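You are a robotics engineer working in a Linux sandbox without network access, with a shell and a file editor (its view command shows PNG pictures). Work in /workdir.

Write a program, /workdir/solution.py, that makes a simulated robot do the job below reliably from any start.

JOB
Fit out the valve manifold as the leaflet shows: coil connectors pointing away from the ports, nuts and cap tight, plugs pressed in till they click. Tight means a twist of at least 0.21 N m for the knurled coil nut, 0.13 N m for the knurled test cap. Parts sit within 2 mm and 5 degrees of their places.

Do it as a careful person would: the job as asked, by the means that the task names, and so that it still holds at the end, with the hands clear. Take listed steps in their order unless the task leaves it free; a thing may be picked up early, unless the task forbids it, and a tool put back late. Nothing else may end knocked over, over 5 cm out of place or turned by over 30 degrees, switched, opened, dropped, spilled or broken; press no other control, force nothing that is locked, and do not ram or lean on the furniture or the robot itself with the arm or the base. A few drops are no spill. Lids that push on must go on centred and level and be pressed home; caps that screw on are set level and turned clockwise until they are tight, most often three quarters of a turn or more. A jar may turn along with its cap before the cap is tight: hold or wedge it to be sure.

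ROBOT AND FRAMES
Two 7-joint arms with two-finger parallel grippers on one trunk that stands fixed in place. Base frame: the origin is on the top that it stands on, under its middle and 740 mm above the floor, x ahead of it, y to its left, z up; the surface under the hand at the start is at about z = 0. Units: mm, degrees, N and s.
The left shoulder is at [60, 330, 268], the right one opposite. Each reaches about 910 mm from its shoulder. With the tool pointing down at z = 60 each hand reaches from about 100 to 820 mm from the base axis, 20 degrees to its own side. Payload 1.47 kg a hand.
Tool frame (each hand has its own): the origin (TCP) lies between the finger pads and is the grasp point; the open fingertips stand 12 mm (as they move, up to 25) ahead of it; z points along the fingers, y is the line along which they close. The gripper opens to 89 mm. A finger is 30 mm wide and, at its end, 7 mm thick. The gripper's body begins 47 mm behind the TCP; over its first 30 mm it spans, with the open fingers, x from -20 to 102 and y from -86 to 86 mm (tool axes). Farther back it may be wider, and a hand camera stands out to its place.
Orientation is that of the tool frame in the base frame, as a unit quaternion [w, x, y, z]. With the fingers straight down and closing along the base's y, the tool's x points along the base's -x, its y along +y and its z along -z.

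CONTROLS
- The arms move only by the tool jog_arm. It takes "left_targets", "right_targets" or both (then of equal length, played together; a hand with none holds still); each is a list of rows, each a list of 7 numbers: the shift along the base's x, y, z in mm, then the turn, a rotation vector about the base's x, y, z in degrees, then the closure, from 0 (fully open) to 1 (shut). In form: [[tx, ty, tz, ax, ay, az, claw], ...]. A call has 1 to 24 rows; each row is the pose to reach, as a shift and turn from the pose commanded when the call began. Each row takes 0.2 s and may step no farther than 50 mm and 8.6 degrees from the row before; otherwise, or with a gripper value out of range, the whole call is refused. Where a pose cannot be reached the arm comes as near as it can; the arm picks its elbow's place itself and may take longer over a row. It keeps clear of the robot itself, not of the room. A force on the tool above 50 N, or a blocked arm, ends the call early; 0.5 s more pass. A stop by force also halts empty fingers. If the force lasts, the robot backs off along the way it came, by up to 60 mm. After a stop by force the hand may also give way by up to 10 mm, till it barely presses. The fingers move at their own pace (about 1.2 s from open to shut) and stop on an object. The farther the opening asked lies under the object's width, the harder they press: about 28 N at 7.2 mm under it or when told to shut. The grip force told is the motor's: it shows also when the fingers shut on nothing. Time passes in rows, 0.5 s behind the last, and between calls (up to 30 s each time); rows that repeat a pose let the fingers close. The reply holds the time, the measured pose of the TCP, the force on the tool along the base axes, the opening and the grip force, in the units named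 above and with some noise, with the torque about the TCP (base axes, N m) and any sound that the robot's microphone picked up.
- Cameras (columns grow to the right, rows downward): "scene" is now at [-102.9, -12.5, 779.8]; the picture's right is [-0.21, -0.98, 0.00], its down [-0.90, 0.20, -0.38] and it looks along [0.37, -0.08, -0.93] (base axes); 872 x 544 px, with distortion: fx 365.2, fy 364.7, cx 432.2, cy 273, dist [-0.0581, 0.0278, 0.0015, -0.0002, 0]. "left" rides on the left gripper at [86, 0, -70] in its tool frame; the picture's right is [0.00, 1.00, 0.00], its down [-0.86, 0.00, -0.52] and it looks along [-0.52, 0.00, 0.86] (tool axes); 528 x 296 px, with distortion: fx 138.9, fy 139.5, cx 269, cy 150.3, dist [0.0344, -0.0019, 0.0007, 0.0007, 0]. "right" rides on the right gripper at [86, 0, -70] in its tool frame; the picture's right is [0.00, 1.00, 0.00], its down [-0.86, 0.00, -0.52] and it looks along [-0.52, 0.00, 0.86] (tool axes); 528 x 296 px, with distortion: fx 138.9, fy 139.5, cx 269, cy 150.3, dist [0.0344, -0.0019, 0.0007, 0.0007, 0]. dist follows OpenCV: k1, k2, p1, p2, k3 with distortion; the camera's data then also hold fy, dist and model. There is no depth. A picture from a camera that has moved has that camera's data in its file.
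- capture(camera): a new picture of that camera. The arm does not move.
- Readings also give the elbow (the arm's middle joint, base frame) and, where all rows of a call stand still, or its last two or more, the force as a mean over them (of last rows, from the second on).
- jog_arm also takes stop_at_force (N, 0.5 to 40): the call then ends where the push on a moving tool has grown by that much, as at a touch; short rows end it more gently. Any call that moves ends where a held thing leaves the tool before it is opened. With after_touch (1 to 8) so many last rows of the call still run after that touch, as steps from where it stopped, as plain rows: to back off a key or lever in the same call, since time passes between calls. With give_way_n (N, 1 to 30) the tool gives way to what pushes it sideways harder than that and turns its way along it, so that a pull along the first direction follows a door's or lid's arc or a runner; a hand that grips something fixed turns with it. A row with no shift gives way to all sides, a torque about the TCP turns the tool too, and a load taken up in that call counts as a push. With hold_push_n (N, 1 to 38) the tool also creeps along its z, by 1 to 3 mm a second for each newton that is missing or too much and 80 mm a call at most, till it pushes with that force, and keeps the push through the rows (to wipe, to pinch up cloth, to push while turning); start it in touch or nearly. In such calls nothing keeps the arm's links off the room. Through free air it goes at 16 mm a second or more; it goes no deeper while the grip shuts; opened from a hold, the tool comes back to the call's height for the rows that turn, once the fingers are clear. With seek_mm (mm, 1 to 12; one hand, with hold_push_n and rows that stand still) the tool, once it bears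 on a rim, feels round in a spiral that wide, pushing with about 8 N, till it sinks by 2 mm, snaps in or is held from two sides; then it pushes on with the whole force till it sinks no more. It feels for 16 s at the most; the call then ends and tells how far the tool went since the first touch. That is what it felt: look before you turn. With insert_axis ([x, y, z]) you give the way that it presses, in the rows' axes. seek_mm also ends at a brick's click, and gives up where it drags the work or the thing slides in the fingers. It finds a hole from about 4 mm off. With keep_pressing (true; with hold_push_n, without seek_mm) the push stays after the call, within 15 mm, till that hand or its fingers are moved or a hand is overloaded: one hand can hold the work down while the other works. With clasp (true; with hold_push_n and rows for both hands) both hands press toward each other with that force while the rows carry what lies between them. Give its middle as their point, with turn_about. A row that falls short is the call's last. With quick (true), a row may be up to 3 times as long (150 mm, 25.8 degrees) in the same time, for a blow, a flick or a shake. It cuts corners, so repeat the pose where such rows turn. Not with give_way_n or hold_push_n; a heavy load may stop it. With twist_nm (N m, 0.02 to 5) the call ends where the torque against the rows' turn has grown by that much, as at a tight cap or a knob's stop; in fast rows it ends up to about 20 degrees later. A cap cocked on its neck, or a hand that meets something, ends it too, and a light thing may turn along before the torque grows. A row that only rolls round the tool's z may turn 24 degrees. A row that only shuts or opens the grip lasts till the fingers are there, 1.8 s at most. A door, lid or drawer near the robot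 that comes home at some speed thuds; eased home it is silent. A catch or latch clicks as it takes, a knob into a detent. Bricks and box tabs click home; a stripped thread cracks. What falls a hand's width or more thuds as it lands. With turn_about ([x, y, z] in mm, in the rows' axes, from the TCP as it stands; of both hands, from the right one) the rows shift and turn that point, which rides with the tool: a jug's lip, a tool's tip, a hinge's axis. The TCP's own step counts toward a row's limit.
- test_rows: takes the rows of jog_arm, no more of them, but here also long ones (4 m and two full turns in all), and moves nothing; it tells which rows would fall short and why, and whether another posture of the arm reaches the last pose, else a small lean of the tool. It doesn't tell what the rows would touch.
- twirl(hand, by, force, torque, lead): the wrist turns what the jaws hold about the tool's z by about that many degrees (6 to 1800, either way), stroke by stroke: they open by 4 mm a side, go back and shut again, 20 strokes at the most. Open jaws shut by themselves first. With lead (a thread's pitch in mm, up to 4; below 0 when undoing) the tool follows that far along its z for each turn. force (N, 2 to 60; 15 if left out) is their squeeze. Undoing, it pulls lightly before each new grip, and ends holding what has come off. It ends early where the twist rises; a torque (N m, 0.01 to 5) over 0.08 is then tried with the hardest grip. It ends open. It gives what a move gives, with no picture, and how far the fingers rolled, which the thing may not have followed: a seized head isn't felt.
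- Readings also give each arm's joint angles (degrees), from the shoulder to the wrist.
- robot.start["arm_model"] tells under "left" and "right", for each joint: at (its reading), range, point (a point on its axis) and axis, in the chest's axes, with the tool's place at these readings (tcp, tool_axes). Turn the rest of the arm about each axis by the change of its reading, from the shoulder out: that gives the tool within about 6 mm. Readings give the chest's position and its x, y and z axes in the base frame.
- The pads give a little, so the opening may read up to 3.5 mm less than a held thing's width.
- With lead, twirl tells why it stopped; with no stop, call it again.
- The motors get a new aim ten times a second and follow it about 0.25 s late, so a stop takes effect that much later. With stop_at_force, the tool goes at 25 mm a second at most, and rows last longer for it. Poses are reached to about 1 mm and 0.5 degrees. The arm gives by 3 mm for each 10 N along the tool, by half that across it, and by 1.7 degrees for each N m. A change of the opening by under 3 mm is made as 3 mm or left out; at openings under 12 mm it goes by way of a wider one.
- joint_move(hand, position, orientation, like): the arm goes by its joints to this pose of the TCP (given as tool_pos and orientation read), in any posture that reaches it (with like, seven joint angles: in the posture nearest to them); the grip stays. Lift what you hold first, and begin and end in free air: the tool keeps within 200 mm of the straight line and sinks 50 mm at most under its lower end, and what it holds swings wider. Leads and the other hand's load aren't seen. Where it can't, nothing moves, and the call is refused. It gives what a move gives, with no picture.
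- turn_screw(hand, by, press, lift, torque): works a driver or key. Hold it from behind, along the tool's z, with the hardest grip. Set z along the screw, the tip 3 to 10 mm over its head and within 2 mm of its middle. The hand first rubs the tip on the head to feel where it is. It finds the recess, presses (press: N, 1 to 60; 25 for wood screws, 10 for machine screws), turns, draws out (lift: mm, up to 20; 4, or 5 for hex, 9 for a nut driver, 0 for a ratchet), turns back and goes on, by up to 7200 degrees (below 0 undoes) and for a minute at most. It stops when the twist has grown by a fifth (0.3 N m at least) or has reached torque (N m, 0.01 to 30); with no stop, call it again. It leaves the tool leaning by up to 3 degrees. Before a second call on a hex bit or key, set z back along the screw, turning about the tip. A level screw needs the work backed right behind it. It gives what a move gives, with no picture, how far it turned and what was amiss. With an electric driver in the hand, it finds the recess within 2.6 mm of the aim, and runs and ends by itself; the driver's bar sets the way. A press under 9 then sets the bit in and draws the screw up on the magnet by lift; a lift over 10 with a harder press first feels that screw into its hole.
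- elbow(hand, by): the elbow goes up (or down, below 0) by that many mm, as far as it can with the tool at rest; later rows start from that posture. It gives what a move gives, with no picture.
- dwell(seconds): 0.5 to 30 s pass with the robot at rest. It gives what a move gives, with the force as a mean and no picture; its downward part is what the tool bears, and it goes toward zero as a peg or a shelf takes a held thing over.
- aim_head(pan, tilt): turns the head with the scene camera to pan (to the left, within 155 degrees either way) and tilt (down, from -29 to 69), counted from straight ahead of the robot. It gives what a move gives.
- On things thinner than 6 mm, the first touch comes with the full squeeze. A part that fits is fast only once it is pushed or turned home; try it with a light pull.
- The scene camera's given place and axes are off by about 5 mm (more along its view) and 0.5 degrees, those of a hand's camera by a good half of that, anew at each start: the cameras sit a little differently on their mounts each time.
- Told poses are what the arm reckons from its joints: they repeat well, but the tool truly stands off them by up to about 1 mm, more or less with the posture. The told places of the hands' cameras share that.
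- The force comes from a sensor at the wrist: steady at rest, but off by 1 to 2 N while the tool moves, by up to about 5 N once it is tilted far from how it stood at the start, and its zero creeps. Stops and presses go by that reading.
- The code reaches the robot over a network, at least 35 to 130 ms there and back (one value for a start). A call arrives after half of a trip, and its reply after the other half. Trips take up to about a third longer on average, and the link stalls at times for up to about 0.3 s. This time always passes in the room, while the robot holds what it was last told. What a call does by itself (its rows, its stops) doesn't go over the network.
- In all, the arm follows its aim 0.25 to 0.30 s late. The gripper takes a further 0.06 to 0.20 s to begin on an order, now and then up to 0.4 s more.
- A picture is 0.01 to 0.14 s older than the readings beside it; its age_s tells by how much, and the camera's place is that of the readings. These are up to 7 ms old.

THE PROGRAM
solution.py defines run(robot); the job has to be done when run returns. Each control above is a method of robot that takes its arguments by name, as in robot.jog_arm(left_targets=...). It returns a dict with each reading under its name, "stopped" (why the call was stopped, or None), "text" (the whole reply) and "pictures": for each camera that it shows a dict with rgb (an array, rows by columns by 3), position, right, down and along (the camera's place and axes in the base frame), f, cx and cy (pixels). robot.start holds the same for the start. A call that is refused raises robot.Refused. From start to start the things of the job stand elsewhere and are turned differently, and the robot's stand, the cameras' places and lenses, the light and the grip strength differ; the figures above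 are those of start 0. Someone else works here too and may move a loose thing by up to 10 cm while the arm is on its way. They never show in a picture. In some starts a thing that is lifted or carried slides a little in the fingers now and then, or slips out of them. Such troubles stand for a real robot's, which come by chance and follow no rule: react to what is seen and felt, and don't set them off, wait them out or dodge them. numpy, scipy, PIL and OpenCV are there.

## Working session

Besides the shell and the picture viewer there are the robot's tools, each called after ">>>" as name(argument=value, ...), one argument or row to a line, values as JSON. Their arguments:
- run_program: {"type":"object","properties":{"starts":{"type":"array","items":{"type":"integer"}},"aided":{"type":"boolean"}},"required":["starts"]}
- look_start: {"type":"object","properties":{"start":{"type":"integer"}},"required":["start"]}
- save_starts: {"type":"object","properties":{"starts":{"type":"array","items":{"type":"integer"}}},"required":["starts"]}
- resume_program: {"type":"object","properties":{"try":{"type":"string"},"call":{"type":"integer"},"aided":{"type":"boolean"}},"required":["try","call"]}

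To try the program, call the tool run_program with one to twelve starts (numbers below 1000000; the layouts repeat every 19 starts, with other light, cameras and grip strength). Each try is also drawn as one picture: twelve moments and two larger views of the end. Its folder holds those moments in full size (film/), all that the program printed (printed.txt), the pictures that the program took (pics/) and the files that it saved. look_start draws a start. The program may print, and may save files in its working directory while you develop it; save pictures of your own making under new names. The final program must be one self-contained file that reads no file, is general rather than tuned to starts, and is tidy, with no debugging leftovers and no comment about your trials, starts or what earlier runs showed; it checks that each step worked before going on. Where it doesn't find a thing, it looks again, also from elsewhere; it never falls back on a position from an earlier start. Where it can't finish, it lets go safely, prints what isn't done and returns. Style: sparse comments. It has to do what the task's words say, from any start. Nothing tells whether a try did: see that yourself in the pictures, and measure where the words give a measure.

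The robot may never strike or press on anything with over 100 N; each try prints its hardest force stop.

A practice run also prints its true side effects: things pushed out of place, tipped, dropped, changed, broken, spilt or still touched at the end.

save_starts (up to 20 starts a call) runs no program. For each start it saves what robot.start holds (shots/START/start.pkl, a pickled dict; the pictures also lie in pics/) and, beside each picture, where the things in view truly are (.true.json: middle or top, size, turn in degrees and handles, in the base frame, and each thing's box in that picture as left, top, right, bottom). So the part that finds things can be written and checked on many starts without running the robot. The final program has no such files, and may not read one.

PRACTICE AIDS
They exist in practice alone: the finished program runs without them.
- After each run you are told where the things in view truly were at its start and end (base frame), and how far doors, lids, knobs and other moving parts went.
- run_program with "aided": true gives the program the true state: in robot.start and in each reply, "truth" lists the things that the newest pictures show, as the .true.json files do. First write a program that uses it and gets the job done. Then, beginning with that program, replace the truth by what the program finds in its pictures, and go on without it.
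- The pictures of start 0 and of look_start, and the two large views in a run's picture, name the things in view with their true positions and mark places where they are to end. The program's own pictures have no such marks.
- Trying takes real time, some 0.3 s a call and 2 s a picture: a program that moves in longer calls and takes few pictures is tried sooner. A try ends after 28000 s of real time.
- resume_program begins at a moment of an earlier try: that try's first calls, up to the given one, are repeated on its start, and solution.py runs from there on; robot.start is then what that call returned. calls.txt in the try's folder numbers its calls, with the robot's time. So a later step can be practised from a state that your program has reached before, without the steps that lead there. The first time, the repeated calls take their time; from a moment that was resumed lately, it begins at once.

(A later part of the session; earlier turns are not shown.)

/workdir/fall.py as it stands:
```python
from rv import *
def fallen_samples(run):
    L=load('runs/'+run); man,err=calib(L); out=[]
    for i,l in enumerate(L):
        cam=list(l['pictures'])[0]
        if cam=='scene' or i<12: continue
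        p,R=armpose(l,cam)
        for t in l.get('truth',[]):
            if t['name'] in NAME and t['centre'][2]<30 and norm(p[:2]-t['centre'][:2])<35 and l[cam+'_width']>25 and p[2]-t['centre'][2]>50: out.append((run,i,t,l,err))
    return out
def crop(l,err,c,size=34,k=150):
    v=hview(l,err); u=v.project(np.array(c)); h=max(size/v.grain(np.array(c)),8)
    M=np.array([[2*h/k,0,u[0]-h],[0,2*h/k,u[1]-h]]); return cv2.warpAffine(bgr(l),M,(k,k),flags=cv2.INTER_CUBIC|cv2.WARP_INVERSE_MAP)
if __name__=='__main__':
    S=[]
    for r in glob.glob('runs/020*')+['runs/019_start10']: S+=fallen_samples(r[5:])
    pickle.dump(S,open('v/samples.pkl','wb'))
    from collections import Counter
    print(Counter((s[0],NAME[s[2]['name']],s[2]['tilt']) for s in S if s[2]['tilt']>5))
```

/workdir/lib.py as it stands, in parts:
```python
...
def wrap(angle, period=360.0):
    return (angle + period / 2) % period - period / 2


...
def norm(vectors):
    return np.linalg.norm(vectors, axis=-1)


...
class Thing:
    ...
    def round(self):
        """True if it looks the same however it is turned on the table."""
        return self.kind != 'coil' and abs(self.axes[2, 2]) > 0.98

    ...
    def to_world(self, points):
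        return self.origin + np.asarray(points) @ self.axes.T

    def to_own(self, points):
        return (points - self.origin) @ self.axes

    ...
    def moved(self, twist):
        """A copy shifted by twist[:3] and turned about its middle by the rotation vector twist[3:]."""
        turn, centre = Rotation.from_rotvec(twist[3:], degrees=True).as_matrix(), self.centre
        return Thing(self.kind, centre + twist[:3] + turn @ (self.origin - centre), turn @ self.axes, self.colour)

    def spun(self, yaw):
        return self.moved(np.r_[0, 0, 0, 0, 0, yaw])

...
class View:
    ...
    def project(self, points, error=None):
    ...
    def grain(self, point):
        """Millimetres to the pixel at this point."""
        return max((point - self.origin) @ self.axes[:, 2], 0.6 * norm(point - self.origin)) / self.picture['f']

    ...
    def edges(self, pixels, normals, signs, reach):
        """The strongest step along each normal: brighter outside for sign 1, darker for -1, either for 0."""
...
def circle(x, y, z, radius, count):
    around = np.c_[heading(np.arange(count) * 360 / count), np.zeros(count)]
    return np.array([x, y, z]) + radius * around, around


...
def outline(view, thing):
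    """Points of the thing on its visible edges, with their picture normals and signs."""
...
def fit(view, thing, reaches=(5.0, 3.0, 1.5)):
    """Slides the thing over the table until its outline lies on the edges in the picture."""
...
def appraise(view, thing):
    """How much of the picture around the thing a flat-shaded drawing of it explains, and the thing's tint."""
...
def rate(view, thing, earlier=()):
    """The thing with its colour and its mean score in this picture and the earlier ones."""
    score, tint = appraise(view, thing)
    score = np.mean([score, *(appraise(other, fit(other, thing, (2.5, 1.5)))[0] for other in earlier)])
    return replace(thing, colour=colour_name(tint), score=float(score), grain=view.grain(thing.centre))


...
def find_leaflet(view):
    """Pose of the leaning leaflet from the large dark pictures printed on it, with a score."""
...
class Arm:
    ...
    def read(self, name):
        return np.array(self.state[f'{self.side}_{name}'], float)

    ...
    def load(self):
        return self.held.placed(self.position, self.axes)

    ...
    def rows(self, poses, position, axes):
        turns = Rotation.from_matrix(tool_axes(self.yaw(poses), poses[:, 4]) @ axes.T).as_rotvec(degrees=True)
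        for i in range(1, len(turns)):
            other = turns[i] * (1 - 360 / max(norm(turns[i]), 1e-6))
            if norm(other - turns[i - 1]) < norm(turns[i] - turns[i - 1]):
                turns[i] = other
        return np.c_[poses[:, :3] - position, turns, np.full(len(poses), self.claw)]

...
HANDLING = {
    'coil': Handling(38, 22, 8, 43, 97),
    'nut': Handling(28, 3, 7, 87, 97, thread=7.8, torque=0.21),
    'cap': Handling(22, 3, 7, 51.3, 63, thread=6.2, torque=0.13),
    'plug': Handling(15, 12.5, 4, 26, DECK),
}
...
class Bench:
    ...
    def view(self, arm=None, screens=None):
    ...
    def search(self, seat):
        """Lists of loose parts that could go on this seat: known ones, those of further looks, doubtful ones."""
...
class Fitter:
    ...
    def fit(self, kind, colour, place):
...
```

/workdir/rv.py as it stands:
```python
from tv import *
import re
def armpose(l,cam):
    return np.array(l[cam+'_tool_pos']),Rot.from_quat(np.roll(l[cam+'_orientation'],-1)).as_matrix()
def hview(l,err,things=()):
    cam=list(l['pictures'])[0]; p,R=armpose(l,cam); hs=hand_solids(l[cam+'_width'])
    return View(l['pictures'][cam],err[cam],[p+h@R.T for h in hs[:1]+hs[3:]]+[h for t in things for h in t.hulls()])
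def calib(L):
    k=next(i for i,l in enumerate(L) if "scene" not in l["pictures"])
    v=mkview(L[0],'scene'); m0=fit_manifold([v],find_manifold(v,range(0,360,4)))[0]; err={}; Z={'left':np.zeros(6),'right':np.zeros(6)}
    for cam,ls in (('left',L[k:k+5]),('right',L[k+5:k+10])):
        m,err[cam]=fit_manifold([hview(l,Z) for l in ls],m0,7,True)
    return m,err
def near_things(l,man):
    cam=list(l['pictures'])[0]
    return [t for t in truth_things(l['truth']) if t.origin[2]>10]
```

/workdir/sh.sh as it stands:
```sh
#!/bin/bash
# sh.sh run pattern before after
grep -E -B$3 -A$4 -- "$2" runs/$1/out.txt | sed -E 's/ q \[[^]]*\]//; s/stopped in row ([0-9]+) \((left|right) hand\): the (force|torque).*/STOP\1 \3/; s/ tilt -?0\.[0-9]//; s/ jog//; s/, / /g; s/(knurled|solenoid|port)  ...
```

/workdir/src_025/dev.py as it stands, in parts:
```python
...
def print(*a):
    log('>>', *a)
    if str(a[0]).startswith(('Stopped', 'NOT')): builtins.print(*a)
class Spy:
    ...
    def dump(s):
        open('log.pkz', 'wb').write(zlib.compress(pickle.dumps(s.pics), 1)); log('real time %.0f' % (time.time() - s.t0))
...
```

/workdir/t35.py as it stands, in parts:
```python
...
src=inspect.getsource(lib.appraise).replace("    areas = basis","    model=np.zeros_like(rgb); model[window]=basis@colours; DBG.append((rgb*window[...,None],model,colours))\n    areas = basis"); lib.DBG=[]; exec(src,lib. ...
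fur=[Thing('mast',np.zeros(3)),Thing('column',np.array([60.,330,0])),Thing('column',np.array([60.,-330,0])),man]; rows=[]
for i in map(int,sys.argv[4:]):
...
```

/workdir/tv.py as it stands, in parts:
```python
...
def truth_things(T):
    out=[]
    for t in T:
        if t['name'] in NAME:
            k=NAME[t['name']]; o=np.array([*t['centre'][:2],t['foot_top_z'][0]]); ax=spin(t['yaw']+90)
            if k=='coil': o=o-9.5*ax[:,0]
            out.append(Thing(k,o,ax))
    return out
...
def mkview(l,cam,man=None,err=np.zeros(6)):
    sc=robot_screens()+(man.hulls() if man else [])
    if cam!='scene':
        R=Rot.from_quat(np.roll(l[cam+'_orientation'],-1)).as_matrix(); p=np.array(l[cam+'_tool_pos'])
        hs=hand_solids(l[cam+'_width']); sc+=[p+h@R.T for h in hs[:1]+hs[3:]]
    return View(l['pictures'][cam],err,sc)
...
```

```bash
cd /workdir && cat > t40.py <<'EOF'
import re,glob,numpy as np
R=[]
for f in sorted(glob.glob('runs/02[0-9]_*/out.txt')):
    T=open(f).read().split('\n')
    for i,l in enumerate(T):
        m=re.match(r'>> hover coil (\w+) ([\d.]+) \[(.*?)\] up=\[ *-?0\. +-?0\. +1\.\] yaw (-?\d+)',l)
        if not m: continue
        t=re.search(r'truth solenoid coil .* yaw (-?[\d.]+) tilt (\d+)',T[i-1]); p=re.search(r'pic (\d+)',T[i-2]+T[i-3])
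        w=re.search(r' yaw (\S+) tilt (\S+) .* w ([\d.]+)',T[i+2])
        if not t or not w: continue
        e=(int(m[4])-float(t[1])-90+180)%360-180
        R.append((e,float(w[3]),round((float(w[1])-int(m[4])+45)%360//90),float(w[2]),m[1],f[5:-8],p and p[1]))
E=np.array([r[0] for r in R]); print(len(R),np.unique(E,return_counts=True))
for k in np.unique(np.abs(E)): print(k,np.unique([r[1] for r in R if abs(r[0])==k],return_counts=True))
for r in R:
    if abs(r[0])>=2: print(r)
EOF
python t40.py; grep -c "force on the tool pass" runs/0*/out.txt | grep -v ":0"; grep -h "force on the tool pass" runs/0[12]*/out.txt | cut -c1-100,160-260
```

```text
154 (array([-7., -5., -4., -3., -2., -1.,  0.,  1.,  2.,  3.,  4.,  6.,  7.]), array([ 1,  1,  4, 10, 39, 30, 15, 24, 23,  4,  1,  1,  1]))
0.0 (array([37.9, 38. , 38.1]), array([2, 7, 6]))
1.0 (array([37.9, 38. , 38.1, 38.3, 38.4]), array([ 7, 18, 18,  2,  9]))
2.0 (array([37.9, 38. , 38.1, 38.3, 38.4, 38.5, 38.9, 42.9]), array([ 2, 15, 12,  4, 25,  2,  1,  1]))
3.0 (array([37.9, 38. , 38.1, 38.3, 38.4, 38.8]), array([1, 2, 1, 2, 7, 1]))
4.0 (array([38.1, 38.8, 39.2]), array([1, 3, 1]))
5.0 (array([38.8]), array([1]))
6.0 (array([39.2]), array([1]))
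7.0 (array([39.5, 39.6]), array([1, 1]))
(2.0, 42.9, 0, 52.0, 'grey', '020_start0', '17')
(-2.0, 38.4, 2, -11.9, 'green', '020_start10', '19')
(3.0, 38.4, 2, -0.3, 'grey', '020_start10', '22')
(-4.0, 38.8, 0, 0.0, 'green', '020_start14', '16')
(-2.0, 38.4, 3, -0.1, 'grey', '020_start14', '28')
(2.0, 38.4, 2, 0.0, 'grey', '020_start14', '30')
(2.0, 38.4, 2, 0.0, 'grey', '020_start15', '13')
(-2.0, 38.5, 2, 0.2, 'grey', '020_start17', '13')
(-7.0, 39.5, 2, -29.8, 'green', '020_start17', '16')
(-2.0, 38.1, 0, 0.0, 'grey', '020_start17', '21')
(-3.0, 38.1, 2, -0.0, 'grey', '020_start3', '13')
(-2.0, 38.0, 2, -0.2, 'green', '020_start4', '18')
(-2.0, 38.0, 0, 0.1, 'grey', '020_start4', '21')
(2.0, 38.4, 2, -11.7, 'green', '020_start5', '16')
(-3.0, 38.3, 2, -0.1, 'grey', '020_start9', '13')
(-2.0, 38.0, 0, 52.1, 'grey', '022_start0', '17')
(-2.0, 38.4, 2, 0.1, 'grey', '022_start10', '13')
(2.0, 38.4, 0, 0.2, 'green', '022_start10', '22')
(-2.0, 38.4, 2, -0.2, 'grey', '022_start10', '25')
(-2.0, 38.0, 2, 15.1, 'grey', '022_start11', '13')
(-2.0, 38.0, 2, 0.2, 'grey', '022_start13', '30')
(-2.0, 38.0, 2, 0.0, 'grey', '022_start13', '33')
(2.0, 38.0, 0, -11.8, 'green', '022_start13', '36')
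(-2.0, 38.0, 2, -0.0, 'green', '022_start13', '54')
(-2.0, 38.4, 2, -0.4, 'grey', '022_start14', '13')
(-2.0, 38.4, 3, 0.0, 'grey', '022_start14', '40')
(-3.0, 38.4, 2, 0.0, 'grey', '022_start14', '45')
(-3.0, 38.4, 2, 0.1, 'grey', '022_start15', '13')
(-2.0, 38.0, 2, -0.0, 'green', '022_start4', '18')
(3.0, 38.0, 0, 0.1, 'grey', '022_start4', '36')
(2.0, 38.4, 2, 0.3, 'grey', '022_start6', '22')
(2.0, 37.9, 2, 0.1, 'green', '022_start6', '25')
(2.0, 38.1, 2, -25.1, 'green', '024_start1', '22')
(-2.0, 38.1, 0, 0.0, 'green', '024_start1', '26')
(-2.0, 38.4, 2, 0.2, 'grey', '024_start23', '14')
(-5.0, 38.8, 2, -29.9, 'green', '024_start23', '18')
(-2.0, 38.4, 2, 0.1, 'green', '024_start23', '21')
(-4.0, 38.8, 0, 0.2, 'grey', '024_start23', '25')
(-4.0, 38.8, 2, -30.0, 'grey', '024_start25', '14')
(-3.0, 38.4, 2, 0.2, 'green', '024_start25', '27')
(-2.0, 38.3, 0, -11.9, 'grey', '024_start27', '22')
(2.0, 38.1, 2, 0.2, 'grey', '024_start3', '14')
(2.0, 38.1, 0, -0.1, 'green', '024_start3', '18')
(2.0, 38.4, 2, 0.1, 'green', '024_start31', '18')
(-3.0, 38.4, 2, 0.1, 'grey', '024_start31', '23')
(-2.0, 38.0, 2, 0.0, 'grey', '024_start33', '14')
(-2.0, 38.0, 3, -0.2, 'grey', '024_start33', '22')
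(-3.0, 38.0, 2, 0.1, 'grey', '024_start33', '25')
(2.0, 38.0, 2, 0.1, 'grey', '024_start34', '14')
(2.0, 38.9, 2, 0.1, 'green', '024_start34', '18')
(2.0, 38.4, 2, 0.2, 'grey', '024_start34', '23')
(-2.0, 38.5, 0, 0.2, 'grey', '024_start37', '14')
(-2.0, 38.1, 2, 0.3, 'green', '024_start37', '18')
(-2.0, 38.4, 2, -0.1, 'grey', '024_start5', '14')
(-2.0, 38.0, 2, -12.0, 'green', '024_start5', '18')
(-2.0, 38.4, 2, -0.3, 'grey', '024_start5', '22')
(-2.0, 38.4, 2, -0.1, 'grey', '025_start14', '14')
(-4.0, 39.2, 0, -12.0, 'green', '025_start14', '18')
(2.0, 38.4, 2, -12.0, 'green', '025_start19', '18')
(-2.0, 38.4, 2, -0.0, 'grey', '025_start19', '26')
(4.0, 38.1, 2, -30.1, 'green', '025_start20', '18')
(-2.0, 38.1, 2, -0.1, 'green', '025_start20', '21')
(-2.0, 38.4, 0, 0.0, 'green', '025_start21', '18')
(-3.0, 38.8, 0, -20.1, 'grey', '025_start21', '22')
(-2.0, 38.0, 0, 0.1, 'grey', '025_start21', '29')
(3.0, 37.9, 2, 0.1, 'grey', '025_start22', '14')
(-2.0, 37.9, 2, 0.2, 'grey', '025_start22', '18')
(2.0, 38.4, 2, -0.0, 'green', '025_start22', '22')
(2.0, 38.1, 2, -0.3, 'grey', '025_start26', '14')
(2.0, 38.1, 2, -25.0, 'grey', '025_start26', '22')
(2.0, 38.1, 2, 0.1, 'grey', '025_start26', '25')
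(2.0, 38.3, 2, 0.0, 'grey', '025_start29', '14')
(3.0, 38.4, 2, 14.9, 'grey', '025_start30', '14')
(7.0, 39.6, 0, 0.1, 'grey', '025_start30', '25')
(6.0, 39.2, 0, 0.1, 'grey', '025_start30', '29')
(-2.0, 38.1, 2, 0.0, 'green', '025_start32', '23')
(2.0, 38.1, 2, -12.1, 'grey', '025_start32', '27')
(2.0, 38.3, 2, 0.0, 'grey', '025_start35', '16')
(-2.0, 38.3, 2, -0.1, 'green', '025_start35', '20')
(-3.0, 38.3, 2, -0.0, 'grey', '025_start35', '46')
(-2.0, 38.4, 2, 0.0, 'grey', '025_start36', '18')
(-2.0, 38.4, 2, 0.0, 'green', '025_start36', '25')
(-2.0, 38.0, 2, 0.0, 'grey', '025_start5', '14')
(-3.0, 38.4, 2, -12.1, 'green', '025_start5', '18')
(-2.0, 38.4, 2, -0.1, 'grey', '025_start5', '22')
runs/020_start4/out.txt:15
runs/025_start30/out.txt:1
#386 jog l t904 [300.9, 228.7, 139.1] yaw 171.2 tilt -0.1 F [-0.2, 0.2, 0.1] Mz 0.04 w 14.9 q [-4, -e force on the tool passed its limit at 50 N (the readings are from  
#407 jog l t944 [300.5, 228.2, 139.1] yaw 171.3 tilt -0.2 F [-0.7, 0.8, 1.4] Mz 0.04 w 14.9 q [-1, -e force on the tool passed its limit at 50 N (the readings are from  
#428 jog l t984 [303.1, 226.5, 139.0] yaw 171.1 tilt -0.1 F [-1.0, 0.4, 0.9] Mz 0.04 w 14.9 q [2, -3force on the tool passed its limit at 50 N (the readings are from  
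#449 jog l t1025 [301.8, 227.7, 138.9] yaw 170.9 tilt 0.0 F [-0.8, 0.1, 0.5] Mz 0.03 w 14.9 q [4, -3force on the tool passed its limit at 50 N (the readings are from  
#470 jog l t1065 [300.9, 227.8, 138.9] yaw 171.1 tilt -0.5 F [-1.1, 0.1, 0.7] Mz 0.04 w 14.9 q [8, - force on the tool passed its limit at 50 N (the readings are from  
#491 jog l t1107 [301.0, 227.6, 138.9] yaw 170.9 tilt 0.0 F [-1.2, -0.1, 0.5] Mz 0.04 w 14.9 q [11,  force on the tool passed its limit at 50 N (the readings are from  
#512 jog l t1147 [300.6, 227.8, 139.1] yaw 171.4 tilt 0.1 F [-1.0, -0.2, 0.4] Mz 0.06 w 14.9 q [13,  force on the tool passed its limit at 50 N (the readings are from  
#533 jog l t1187 [301.5, 227.5, 139.1] yaw 171.4 tilt -0.1 F [-1.0, 0.3, -0.3] Mz 0.04 w 14.9 q [14, force on the tool passed its limit at 50 N (the readings are from  
#554 jog l t1228 [300.5, 227.1, 139.1] yaw 171.3 tilt -0.6 F [-1.1, 0.0, 0.0] Mz 0.04 w 14.9 q [15, force on the tool passed its limit at 50 N (the readings are from  
#575 jog l t1268 [301.8, 227.6, 138.8] yaw 171.1 tilt 0.2 F [-1.5, -0.1, 0.6] Mz 0.05 w 14.9 q [15, force on the tool passed its limit at 50 N (the readings are from  
#596 jog l t1308 [301.3, 228.0, 139.2] yaw 171.1 tilt -0.1 F [-1.6, 0.2, 0.8] Mz 0.05 w 14.9 q [15, force on the tool passed its limit at 50 N (the readings are from  
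#617 jog l t1348 [301.6, 227.5, 139.1] yaw 171.4 tilt 0.0 F [-0.9, -0.5, 0.6] Mz 0.05 w 14.9 q [15,  force on the tool passed its limit at 50 N (the readings are from  
#638 jog l t1388 [300.7, 228.3, 139.0] yaw 171.2 tilt -0.1 F [-1.4, -0.2, 0.8] Mz 0.06 w 14.9 q [15, force on the tool passed its limit at 50 N (the readings are from  
#659 jog l t1428 [300.4, 228.1, 139.1] yaw 171.2 tilt -0.2 F [-1.0, -0.2, 0.9] Mz 0.05 w 14.9 q [15, force on the tool passed its limit at 50 N (the readings are from  
#680 jog l t1469 [301.2, 227.9, 138.9] yaw 171.2 tilt 0.1 F [-1.1, -0.1, 0.8] Mz 0.06 w 14.9 q [15, force on the tool passed its limit at 50 N (the readings are from  
#389 jog l t937 [235.7, 11.8, 61.8] yaw 174.4 tilt -0.6 F [-0.08, 2.7, 6.54] Mz -0.01 w 14.8 q [-15,insert_axis': [0, 0, -1]} snap stopped in row 3 (left hand): the force on the tool passed its limit a
```

```bash
cd /workdir && cat t25.py; sed -i 's/,man\]; rows/,man,replace(man,kind="mat")]; rows/' t35.py; cat > t41.py <<'EOF'
from fall import *
r=sys.argv[1]; L=load('runs/'+r); man,err=calib(L); c=np.array(list(map(float,sys.argv[2].split(',')))); rows=[]
fur=[Thing('mast',np.zeros(3)),Thing('column',np.array([60.,330,0])),Thing('column',np.array([60.,-330,0])),man,replace(man,kind='mat')]
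for i in map(int,sys.argv[3:]):
    l=L[i]; v=hview(l,err,fur); ims=[]
    t=min(truth_things([t for t in l['truth'] if t['name'] in NAME]),key=lambda t:norm(t.centre-c))
    for d in (0,6):
        g=rate(v,fit(v,t.spun(d),(5,3,1.5,1.5))); print(i,d,'%.2f'%g.score,(g.centre-t.centre).round(1),'%.1f'%wrap(g.yaw-t.yaw))
        im=crop(l,err,t.centre,48,400); u=v.project(t.centre); h=max(48/v.grain(t.centre),8)
        pts,nn,sg=outline(v,g); fo,good=v.edges(v.project(pts),nn,sg,max(1.5/v.grain(t.centre),1.3))
        for q in (v.project(pts)-u+h)*200/h: cv2.circle(im,tuple(q.round().astype(int).tolist()),1,(0,0,255),-1)
        for q in (fo[good]-u+h)*200/h: cv2.circle(im,tuple(q.round().astype(int).tolist()),1,(0,255,0),-1)
        ims.append(im)
    rows.append(np.vstack(ims))
cv2.imwrite('v/a.png',np.hstack(rows))
EOF
python t41.py 025_start30 312,410,22 27 28 29
```

```text
from fall import *
S=pickle.load(open('v/samples.pkl','rb')); rows=[]
for a in sys.argv[1:]:
    r,k=a.split(':')
    for run,i,t,l,err in [s for s in S if s[0].endswith('start'+r) and s[1]==int(k)][:1]:
        v=hview(l,err); kind=NAME[t['name']]; spot=np.array(t['centre'],float); rr=spot-v.origin; g=v.origin+rr*(10-v.origin[2])/rr[2]
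        B=[b for b,ks in blobs(v) if kind in ks and norm(b-g)<25]; sp=min(B,key=lambda b:norm(b-g)) if B else g
        size=44 if kind=='coil' else 24; K=150; base=crop(l,err,spot,size,K); u=v.project(spot); h=max(size/v.grain(spot),8); ims=[base.copy()]
        cv2.putText(ims[0],'%s z%d t%d'%(a,armpose(l,list(l['pictures'])[0])[0][2],t['tilt']),(2,12),0,.4,(0,0,255),1)
        for axes,lead in [(np.eye(3),0)]+FALLEN[kind]:
            b=best_turn(v,resting(kind,axes,v,sp),()); im=base.copy()
            for pts,lab in faces(v,b):
                q=((v.project(pts)-u+h)*K/(2*h)).round().astype(np.int32); cv2.polylines(im,[cv2.convexHull(q)],True,[(0,0,255),(0,160,255),(0,255,255),(255,0,0),(255,0,255),(0,255,0)][lab-1],1)
            cv2.putText(im,'%.2f'%b.score,(2,12),0,.45,(0,0,255),1); ims.append(im)
        rows.append(np.hstack(ims+[0*base]*(7-len(ims))))
cv2.imwrite('v/a.png',np.vstack(rows))
27 0 0.78 [ 0.4 -1.8  0. ] -5.2
27 6 0.78 [ 0.3 -1.8  0. ] -5.0
28 0 0.75 [-0.1 -0.9  0. ] 5.5
28 6 0.76 [ 0.  -0.8  0. ] 6.0
29 0 0.79 [ 0.  -0.8  0. ] -6.3
29 6 0.79 [ 0.1 -0.8  0. ] 5.7
```

View /workdir/v/a.png

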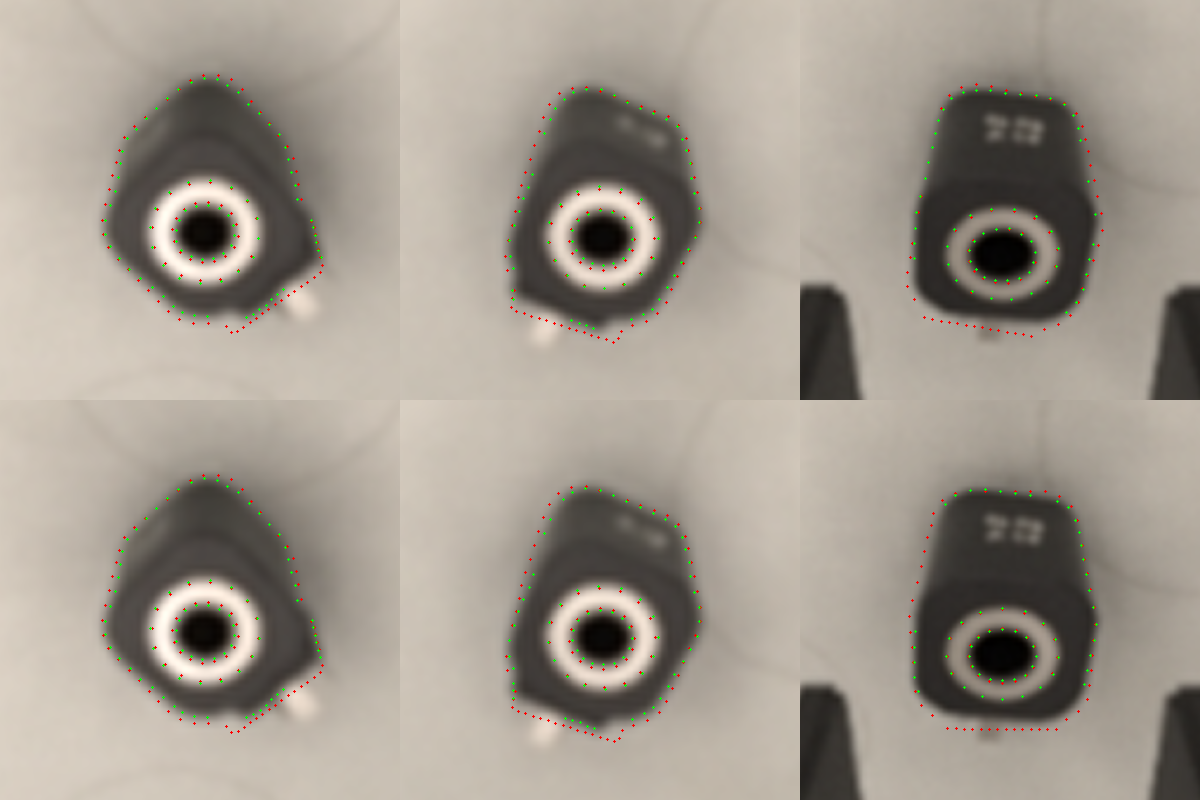

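```bash
cd /workdir && cat > t42.py <<'EOF'
# collect upright hover views with truth
from fall import *
import multiprocessing as mp
def one(r):
    try: L=load(r); man,err=calib(L)
    except Exception as e: return []
    T=open(r+'/out.txt').read().split('\n'); out=[]
    for i,l in enumerate(T):
        m=re.match(r'>> hover (\w+) (\w+) ([\d.]+) \[(.*?)\] up=\[ *-?0\. +-?0\. +1\.\]',l)
        if not m: continue
        p=[int(x) for x in re.findall(r'pic (\d+)',' '.join(T[max(i-25,0):i]))]; l=L[p[-1]]; c=np.array(m[4].split(),float)
        tt=[t for t in l.get('truth',[]) if t['name'] in NAME and NAME[t['name']]==m[1] and norm(c-t['centre'])<20 and t['tilt']<2]
        if tt: out.append((r[5:],p[-1],{k:v for k,v in l.items() if k!='text'},err,man,tt[0],[L[k] for k in p[-3:-1]] if m[1]=='coil' else []))
    return out
if __name__=='__main__':
    S=sum(mp.Pool(2).map(one,glob.glob('runs/024*')+glob.glob('runs/025*')+glob.glob('runs/022*'),1),[]); pickle.dump(S,open('v/hover.pkl','wb')); print(len(S))
EOF
python t42.py; cat > t43.py <<'EOF'
from fall import *
import multiprocessing as mp
S=pickle.load(open('v/hover.pkl','rb'))
def fit2(view, thing, reaches=(5.0, 3.0, 1.5), stiff=0.5, floor=0.4):
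    moves = np.eye(6)[[0, 1] if thing.round else [0, 1, 5]]
    for reach in reaches:
        points, normals, signs = outline(view, thing)
        found, good = view.edges(view.project(points), normals, signs, max(reach / view.grain(thing.centre), 1.3)+EXTRA)
        own = thing.to_own(points)
        def misfit(amounts):
            gaps = ((view.project(thing.moved(amounts[1:] @ moves).to_world(own)) - found) * normals).sum(1) - amounts[0]*signs
            return np.r_[gaps[good], 0.02 * amounts[1:], stiff*amounts[0]]
        x=least_squares(misfit, np.zeros(len(moves)+1), loss='cauchy', f_scale=max(reach / 4, floor), max_nfev=8).x
        thing = thing.moved(x[1:] @ moves)
    thing.swell=x[0]
    return thing
def one(k):
    global EXTRA
    r,i,l,err,man,t,gl=S[k]; t=truth_things([t])[0]; rng=np.random.default_rng(k); out=[]
    v=hview(l,err,[Thing('mast',np.zeros(3)),Thing('column',np.array([60.,330,0])),Thing('column',np.array([60.,-330,0])),man,replace(man,kind='mat')])
    s=t.moved(np.r_[rng.normal(0,1,2),0,0,0,rng.normal(0,3)]); R=(5,3,1.5,1.5); ax=armpose(l,list(l['pictures'])[0])[1][:,:2]
    for EXTRA,f in ((0,lambda:fit(v,s,R)),(0,lambda:fit2(v,s,R)),(.6,lambda:fit2(v,s,R)),(.6,lambda:fit2(v,s,R,floor=.8))):
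        g=f(); out.append([*((g.origin-t.origin)@ax),wrap(g.yaw-t.yaw)*(t.kind=='coil'),getattr(g,'swell',0),appraise(v,g)[0]])
    return t.kind,np.array(out)
if __name__=='__main__':
    R=mp.Pool(2).map(one,range(len(S))); np.set_printoptions(precision=2,suppress=True)
    for kind in HANDLING:
        A=np.array([r[1] for r in R if r[0]==kind]); print(kind,len(A))
        for j in range(A.shape[1]): print('  mean',A[:,j].mean(0),'sd',A[:,j].std(0),'max',np.abs(A[:,j]).max(0))
EOF
python t43.py
```

```text
410
coil 123
  mean [-0.15  0.07 -0.25  0.    0.79] sd [1.   0.94 2.09 0.   0.04] max [3.58 2.46 7.66 0.   0.85]
  mean [-0.02  0.07 -0.11  0.31  0.8 ] sd [1.03 0.93 0.79 0.11 0.04] max [3.46 2.44 2.22 0.62 0.85]
  mean [ 0.    0.07 -0.09  0.32  0.8 ] sd [1.03 0.93 0.7  0.11 0.04] max [3.46 2.45 2.31 0.66 0.85]
  mean [ 0.04  0.06 -0.01  0.35  0.8 ] sd [1.02 0.93 0.57 0.1  0.04] max [3.28 2.42 1.71 0.64 0.85]
nut 128
  mean [-0.29 -0.07  0.    0.    0.82] sd [1.06 0.84 0.   0.   0.02] max [2.51 1.99 0.   0.   0.86]
  mean [ 0.44 -0.08  0.    0.51  0.82] sd [1.04 0.85 0.   0.08 0.02] max [2.65 2.07 0.   0.7  0.86]
  mean [ 0.44 -0.08  0.    0.51  0.82] sd [1.04 0.85 0.   0.08 0.02] max [2.65 2.07 0.   0.7  0.86]
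  mean [ 0.45 -0.08  0.    0.5   0.82] sd [1.04 0.85 0.   0.07 0.02] max [2.66 2.09 0.   0.67 0.86]
cap 35
  mean [-0.35  0.32  0.    0.    0.75] sd [1.17 0.84 0.   0.   0.06] max [2.46 1.7  0.   0.   0.8 ]
  mean [0.63 0.32 0.   0.61 0.75] sd [0.88 0.85 0.   0.12 0.06] max [2.38 1.77 0.   0.93 0.81]
  mean [0.62 0.32 0.   0.61 0.75] sd [0.88 0.85 0.   0.12 0.06] max [2.39 1.77 0.   0.93 0.81]
  mean [0.63 0.32 0.   0.59 0.75] sd [0.88 0.85 0.   0.11 0.06] max [2.36 1.76 0.   0.9  0.81]
plug 124
  mean [ 0.59 -0.05  0.    0.    0.76] sd [0.95 1.04 0.   0.   0.05] max [3.21 3.16 0.   0.   0.84]
  mean [ 0.58 -0.1   0.    0.39  0.76] sd [0.8  1.02 0.   0.15 0.05] max [2.62 2.58 0.   0.72 0.83]
  mean [ 0.56 -0.11  0.    0.41  0.76] sd [0.81 1.02 0.   0.16 0.04] max [2.61 2.56 0.   1.   0.83]
  mean [ 0.53 -0.12  0.    0.42  0.76] sd [0.8  1.01 0.   0.16 0.04] max [2.55 2.53 0.   1.08 0.83]
```

```bash
cd /workdir && ./sh.sh 025_start5 'move plug red left 1.89' 8 12 200 | head -30; head -3 t3[0-6].py t2[6-9].py | cut -c1-200
```

```text
#454 l t1087 [472.2 -179.5 175.6] yaw 69.8 F [-0.5 -0.5 0.2] Mz 0.0 w 38.8    
#455 capture left pic 77
   truth plug [481.0 -181.0 11.0] rel [   8.8   -1.5 -164.6] yaw -24.0 tilt 109 [-8.0 29.0]
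#456 l t1091 [473.3 -179.2 174.5] yaw -0.5 F [-0.3 -0.2 -0.3] Mz 0.0 w 38.8    
#457 capture left pic 78
   truth plug [481.0 -181.0 11.0] rel [   7.7   -1.8 -163.5] yaw -24.0 tilt 109 [-8.0 29.0]
   loose bluepl(104,-13)0.82 yellpl(149,-264)0.63 redpl~(481,-179)0.82 yellpl(383,-125)0.70
#458 test l every row is in reach
>> move plug red left 1.89 [ 472.9 -179.5   29.9   50.6    0. ] [ 304.  -158.1   29.9  180.     0. ] 0.0 False up=[-0.9  0.  -0.3] yaw 76
#459 l t1096 [473.4 -179.0 74.5] yaw -0.3 F [-0.2 -0.3 0.0] Mz 0.01 w 38.8    
#460 capture left pic 79
   truth plug [481.0 -181.0 11.0] rel [  7.6  -2.  -63.5] yaw -24.0 tilt 109 [-8.0 29.0]
>> MISHAP the part is not where it was seen
#461 l t1098 [473.0 -179.6 176.4] yaw -0.3 F [-0.52 -0.23 0.43] Mz 0.0 w 38.8    
#462 capture left pic 80
   truth plug [481.0 -181.0 11.0] rel [   8.    -1.4 -165.4] yaw -24.0 tilt 109 [-8.0 29.0]
   loose bluepl(104,-13)0.82 yellpl(149,-264)0.63 yellpl(383,-125)0.70
#463 l t1104 [361.1 220.4 211.3] yaw 93.5 F [-0.8 -0.6 0.0] Mz 0.0 w 38.8    
#464 l t1109 [319.8 640.6 249.2] yaw -129.9 F [-0.1 -0.4 0.0] Mz 0.0 w 38.8    
#465 head {'pan': 0 'tilt': 64}
#466 capture scene pic 81
--
#809 l t2035 [362.8 201.7 209.7] yaw 125.6 F [-0.5 0.2 0.2] Mz 0.02 w 38.8    
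#810 l t2039 [472.6 -180.1 174.9] yaw 69.5 F [-0.4 0.1 0.0] Mz 0.01 w 38.8    
#811 capture left pic 221
   truth plug [481.0 -181.0 11.0] rel [   8.4   -0.9 -163.9] yaw -24.0 tilt 109 [-8.0 29.0]
#812 l t2043 [473.3 -179.3 175.2] yaw -0.1 F [-0.2 -0.1 -0.4] Mz 0.02 w 38.8    
#813 capture left pic 222
   truth plug [481.0 -181.0 11.0] rel [   7.7   -1.7 -164.2] yaw -24.0 tilt 109 [-8.0 29.0]
   loose redpl~(481,-179)0.49 bluepl(108,-6)0.82 yellpl(153,-258)0.68 yellpl(383,-125)0.68
==> t30.py <==
from fall import *
import multiprocessing as mp, importlib.util
if len(sys.argv)>1:

==> t31.py <==
from fall import *
import inspect
src=inspect.getsource(lib.appraise).replace("    areas = basis","    model=np.zeros_like(rgb); model[window]=basis@colours; DBG.append((rgb*window[...,None],model,colours))\n    areas = basis"); lib.D

==> t32.py <==
from fall import *
import inspect, multiprocessing as mp
src=inspect.getsource(lib.appraise).replace("    colours[6] = np","    DBG.append((colours.copy(),basis.sum(0)))\n    colours[6] = np"); lib.DBG=[]; exec(src,lib.__dict__)

==> t33.py <==
# regression of find_parts on logged views
from rv import *
import multiprocessing as mp

==> t34.py <==
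from rv import *
ims=[]
for a in sys.argv[1:]:

==> t35.py <==
from fall import *
import inspect
r=sys.argv[1]; L=load('runs/'+r); man,err=calib(L); kind=sys.argv[2]; c=np.array(list(map(float,sys.argv[3].split(','))))

==> t36.py <==
from fall import *
L=load('runs/024_start33'); man,err=calib(L); ims=[]
for i,z in ((51,0),(51,12),(52,0)):

==> t26.py <==
from fall import *
r=sys.argv[1]; L=load('runs/'+r); man,err=calib(L)
for i in map(int,sys.argv[3:]):

==> t27.py <==
from fall import *
r=sys.argv[1]; want=sys.argv[2]; lo,hi=map(float,sys.argv[3:5])
S=[s for s in fallen_samples(r) if NAME[s[2]['name']]==want and lo<=s[2]['tilt']<=hi]

==> t28.py <==
from rv import *
# where parts came to rest after leaving the fingers
for r in sorted(glob.glob('runs/02*')+glob.glob('runs/019*')):

==> t29.py <==
from fall import *
import multiprocessing as mp
def mk(r): return fallen_samples(r[5:])
```

```bash
cd /workdir && cat t30.py t29.py; cat > t44.py <<'EOF'
from fall import *
L=load('runs/'+sys.argv[1]); man,err=calib(L); leaf=find_leaflet(mkview(L[0],'scene')); print(leaf.origin,leaf.yaw,leaf.score); ims=[]
fur=[Thing('mast',np.zeros(3)),Thing('column',np.array([60.,330,0])),Thing('column',np.array([60.,-330,0])),leaf,man,replace(man,kind='mat')]
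for i in map(int,sys.argv[2:]):
    l=L[i]; v=hview(l,err,fur); im=bgr(l).copy(); im[v.blocked>0]=im[v.blocked>0]*np.array([1,.7,.7]); ims.append(im)
ims+=[0*ims[0]]*(len(ims)%2)
cv2.imwrite('v/a.png',np.vstack([np.hstack(ims[i:i+2]) for i in range(0,len(ims),2)]))
EOF
python t44.py 025_start5 77 78 79 80
```

```text
from fall import *
import multiprocessing as mp, importlib.util
if len(sys.argv)>1:
    src=open(sys.argv[1]).read(); src=src[:src.index('class Arm')]; exec(src)
S=[s for s in pickle.load(open('v/samples.pkl','rb')) if 'sol' in s[2]['name'] and s[2]['tilt']<3]
def one(i):
    run,k,t,l,err=S[i]; v=hview(l,err); spot=np.array(t['centre'],float)
    th=Thing('coil',np.zeros(3),spin(t['yaw']+90)); th.origin=spot-th.to_world([9.5,0,22])
    sc=[rate(v,fit(v,th.spun(y))).score for y in (0,90,180,270)]
    side=abs(wrap(bearing(v.origin[:2]-th.origin[:2])-th.yaw))
    return armpose(l,list(l['pictures'])[0])[0][2]<130,int(round(side/90)*90),sc,run[9:]+':%d'%k
if __name__=='__main__':
    R=mp.Pool(2).map(one,range(len(S)))
    for key in sorted({r[:2] for r in R}):
        Q=sorted([r for r in R if r[:2]==key],key=lambda r:r[2][0]-max(r[2][1:]))
        print('near' if key[0] else 'far ',key[1],len(Q),'median %.0f'%np.median([100*(r[2][0]-max(r[2][1:])) for r in Q]),*['%s=%.0f/%d'%(r[3],100*(r[2][0]-max(r[2][1:])),90+90*np.argmax(r[2][1:])) for r in Q[:7]])
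from fall import *
import multiprocessing as mp
def mk(r): return fallen_samples(r[5:])
if __name__=='__main__':
    S=sum(mp.Pool(2).map(mk,glob.glob('runs/020*')+glob.glob('runs/022*')+['runs/019_start10']),[])
    seen={}; out=[]
    for s in S:
        key=(s[0],tuple(s[2]['centre'])); seen[key]=seen.get(key,0)+1
        if seen[key]<=12: out.append(s)
    pickle.dump(out,open('v/samples.pkl','wb'))
    from collections import Counter
    print(len(out),Counter((NAME[s[2]['name']],round(s[2]['tilt'],-1),round(s[2]['centre'][2])) for s in out))
[496.74 -23.97   0.  ] -3.0 0.5575653
```

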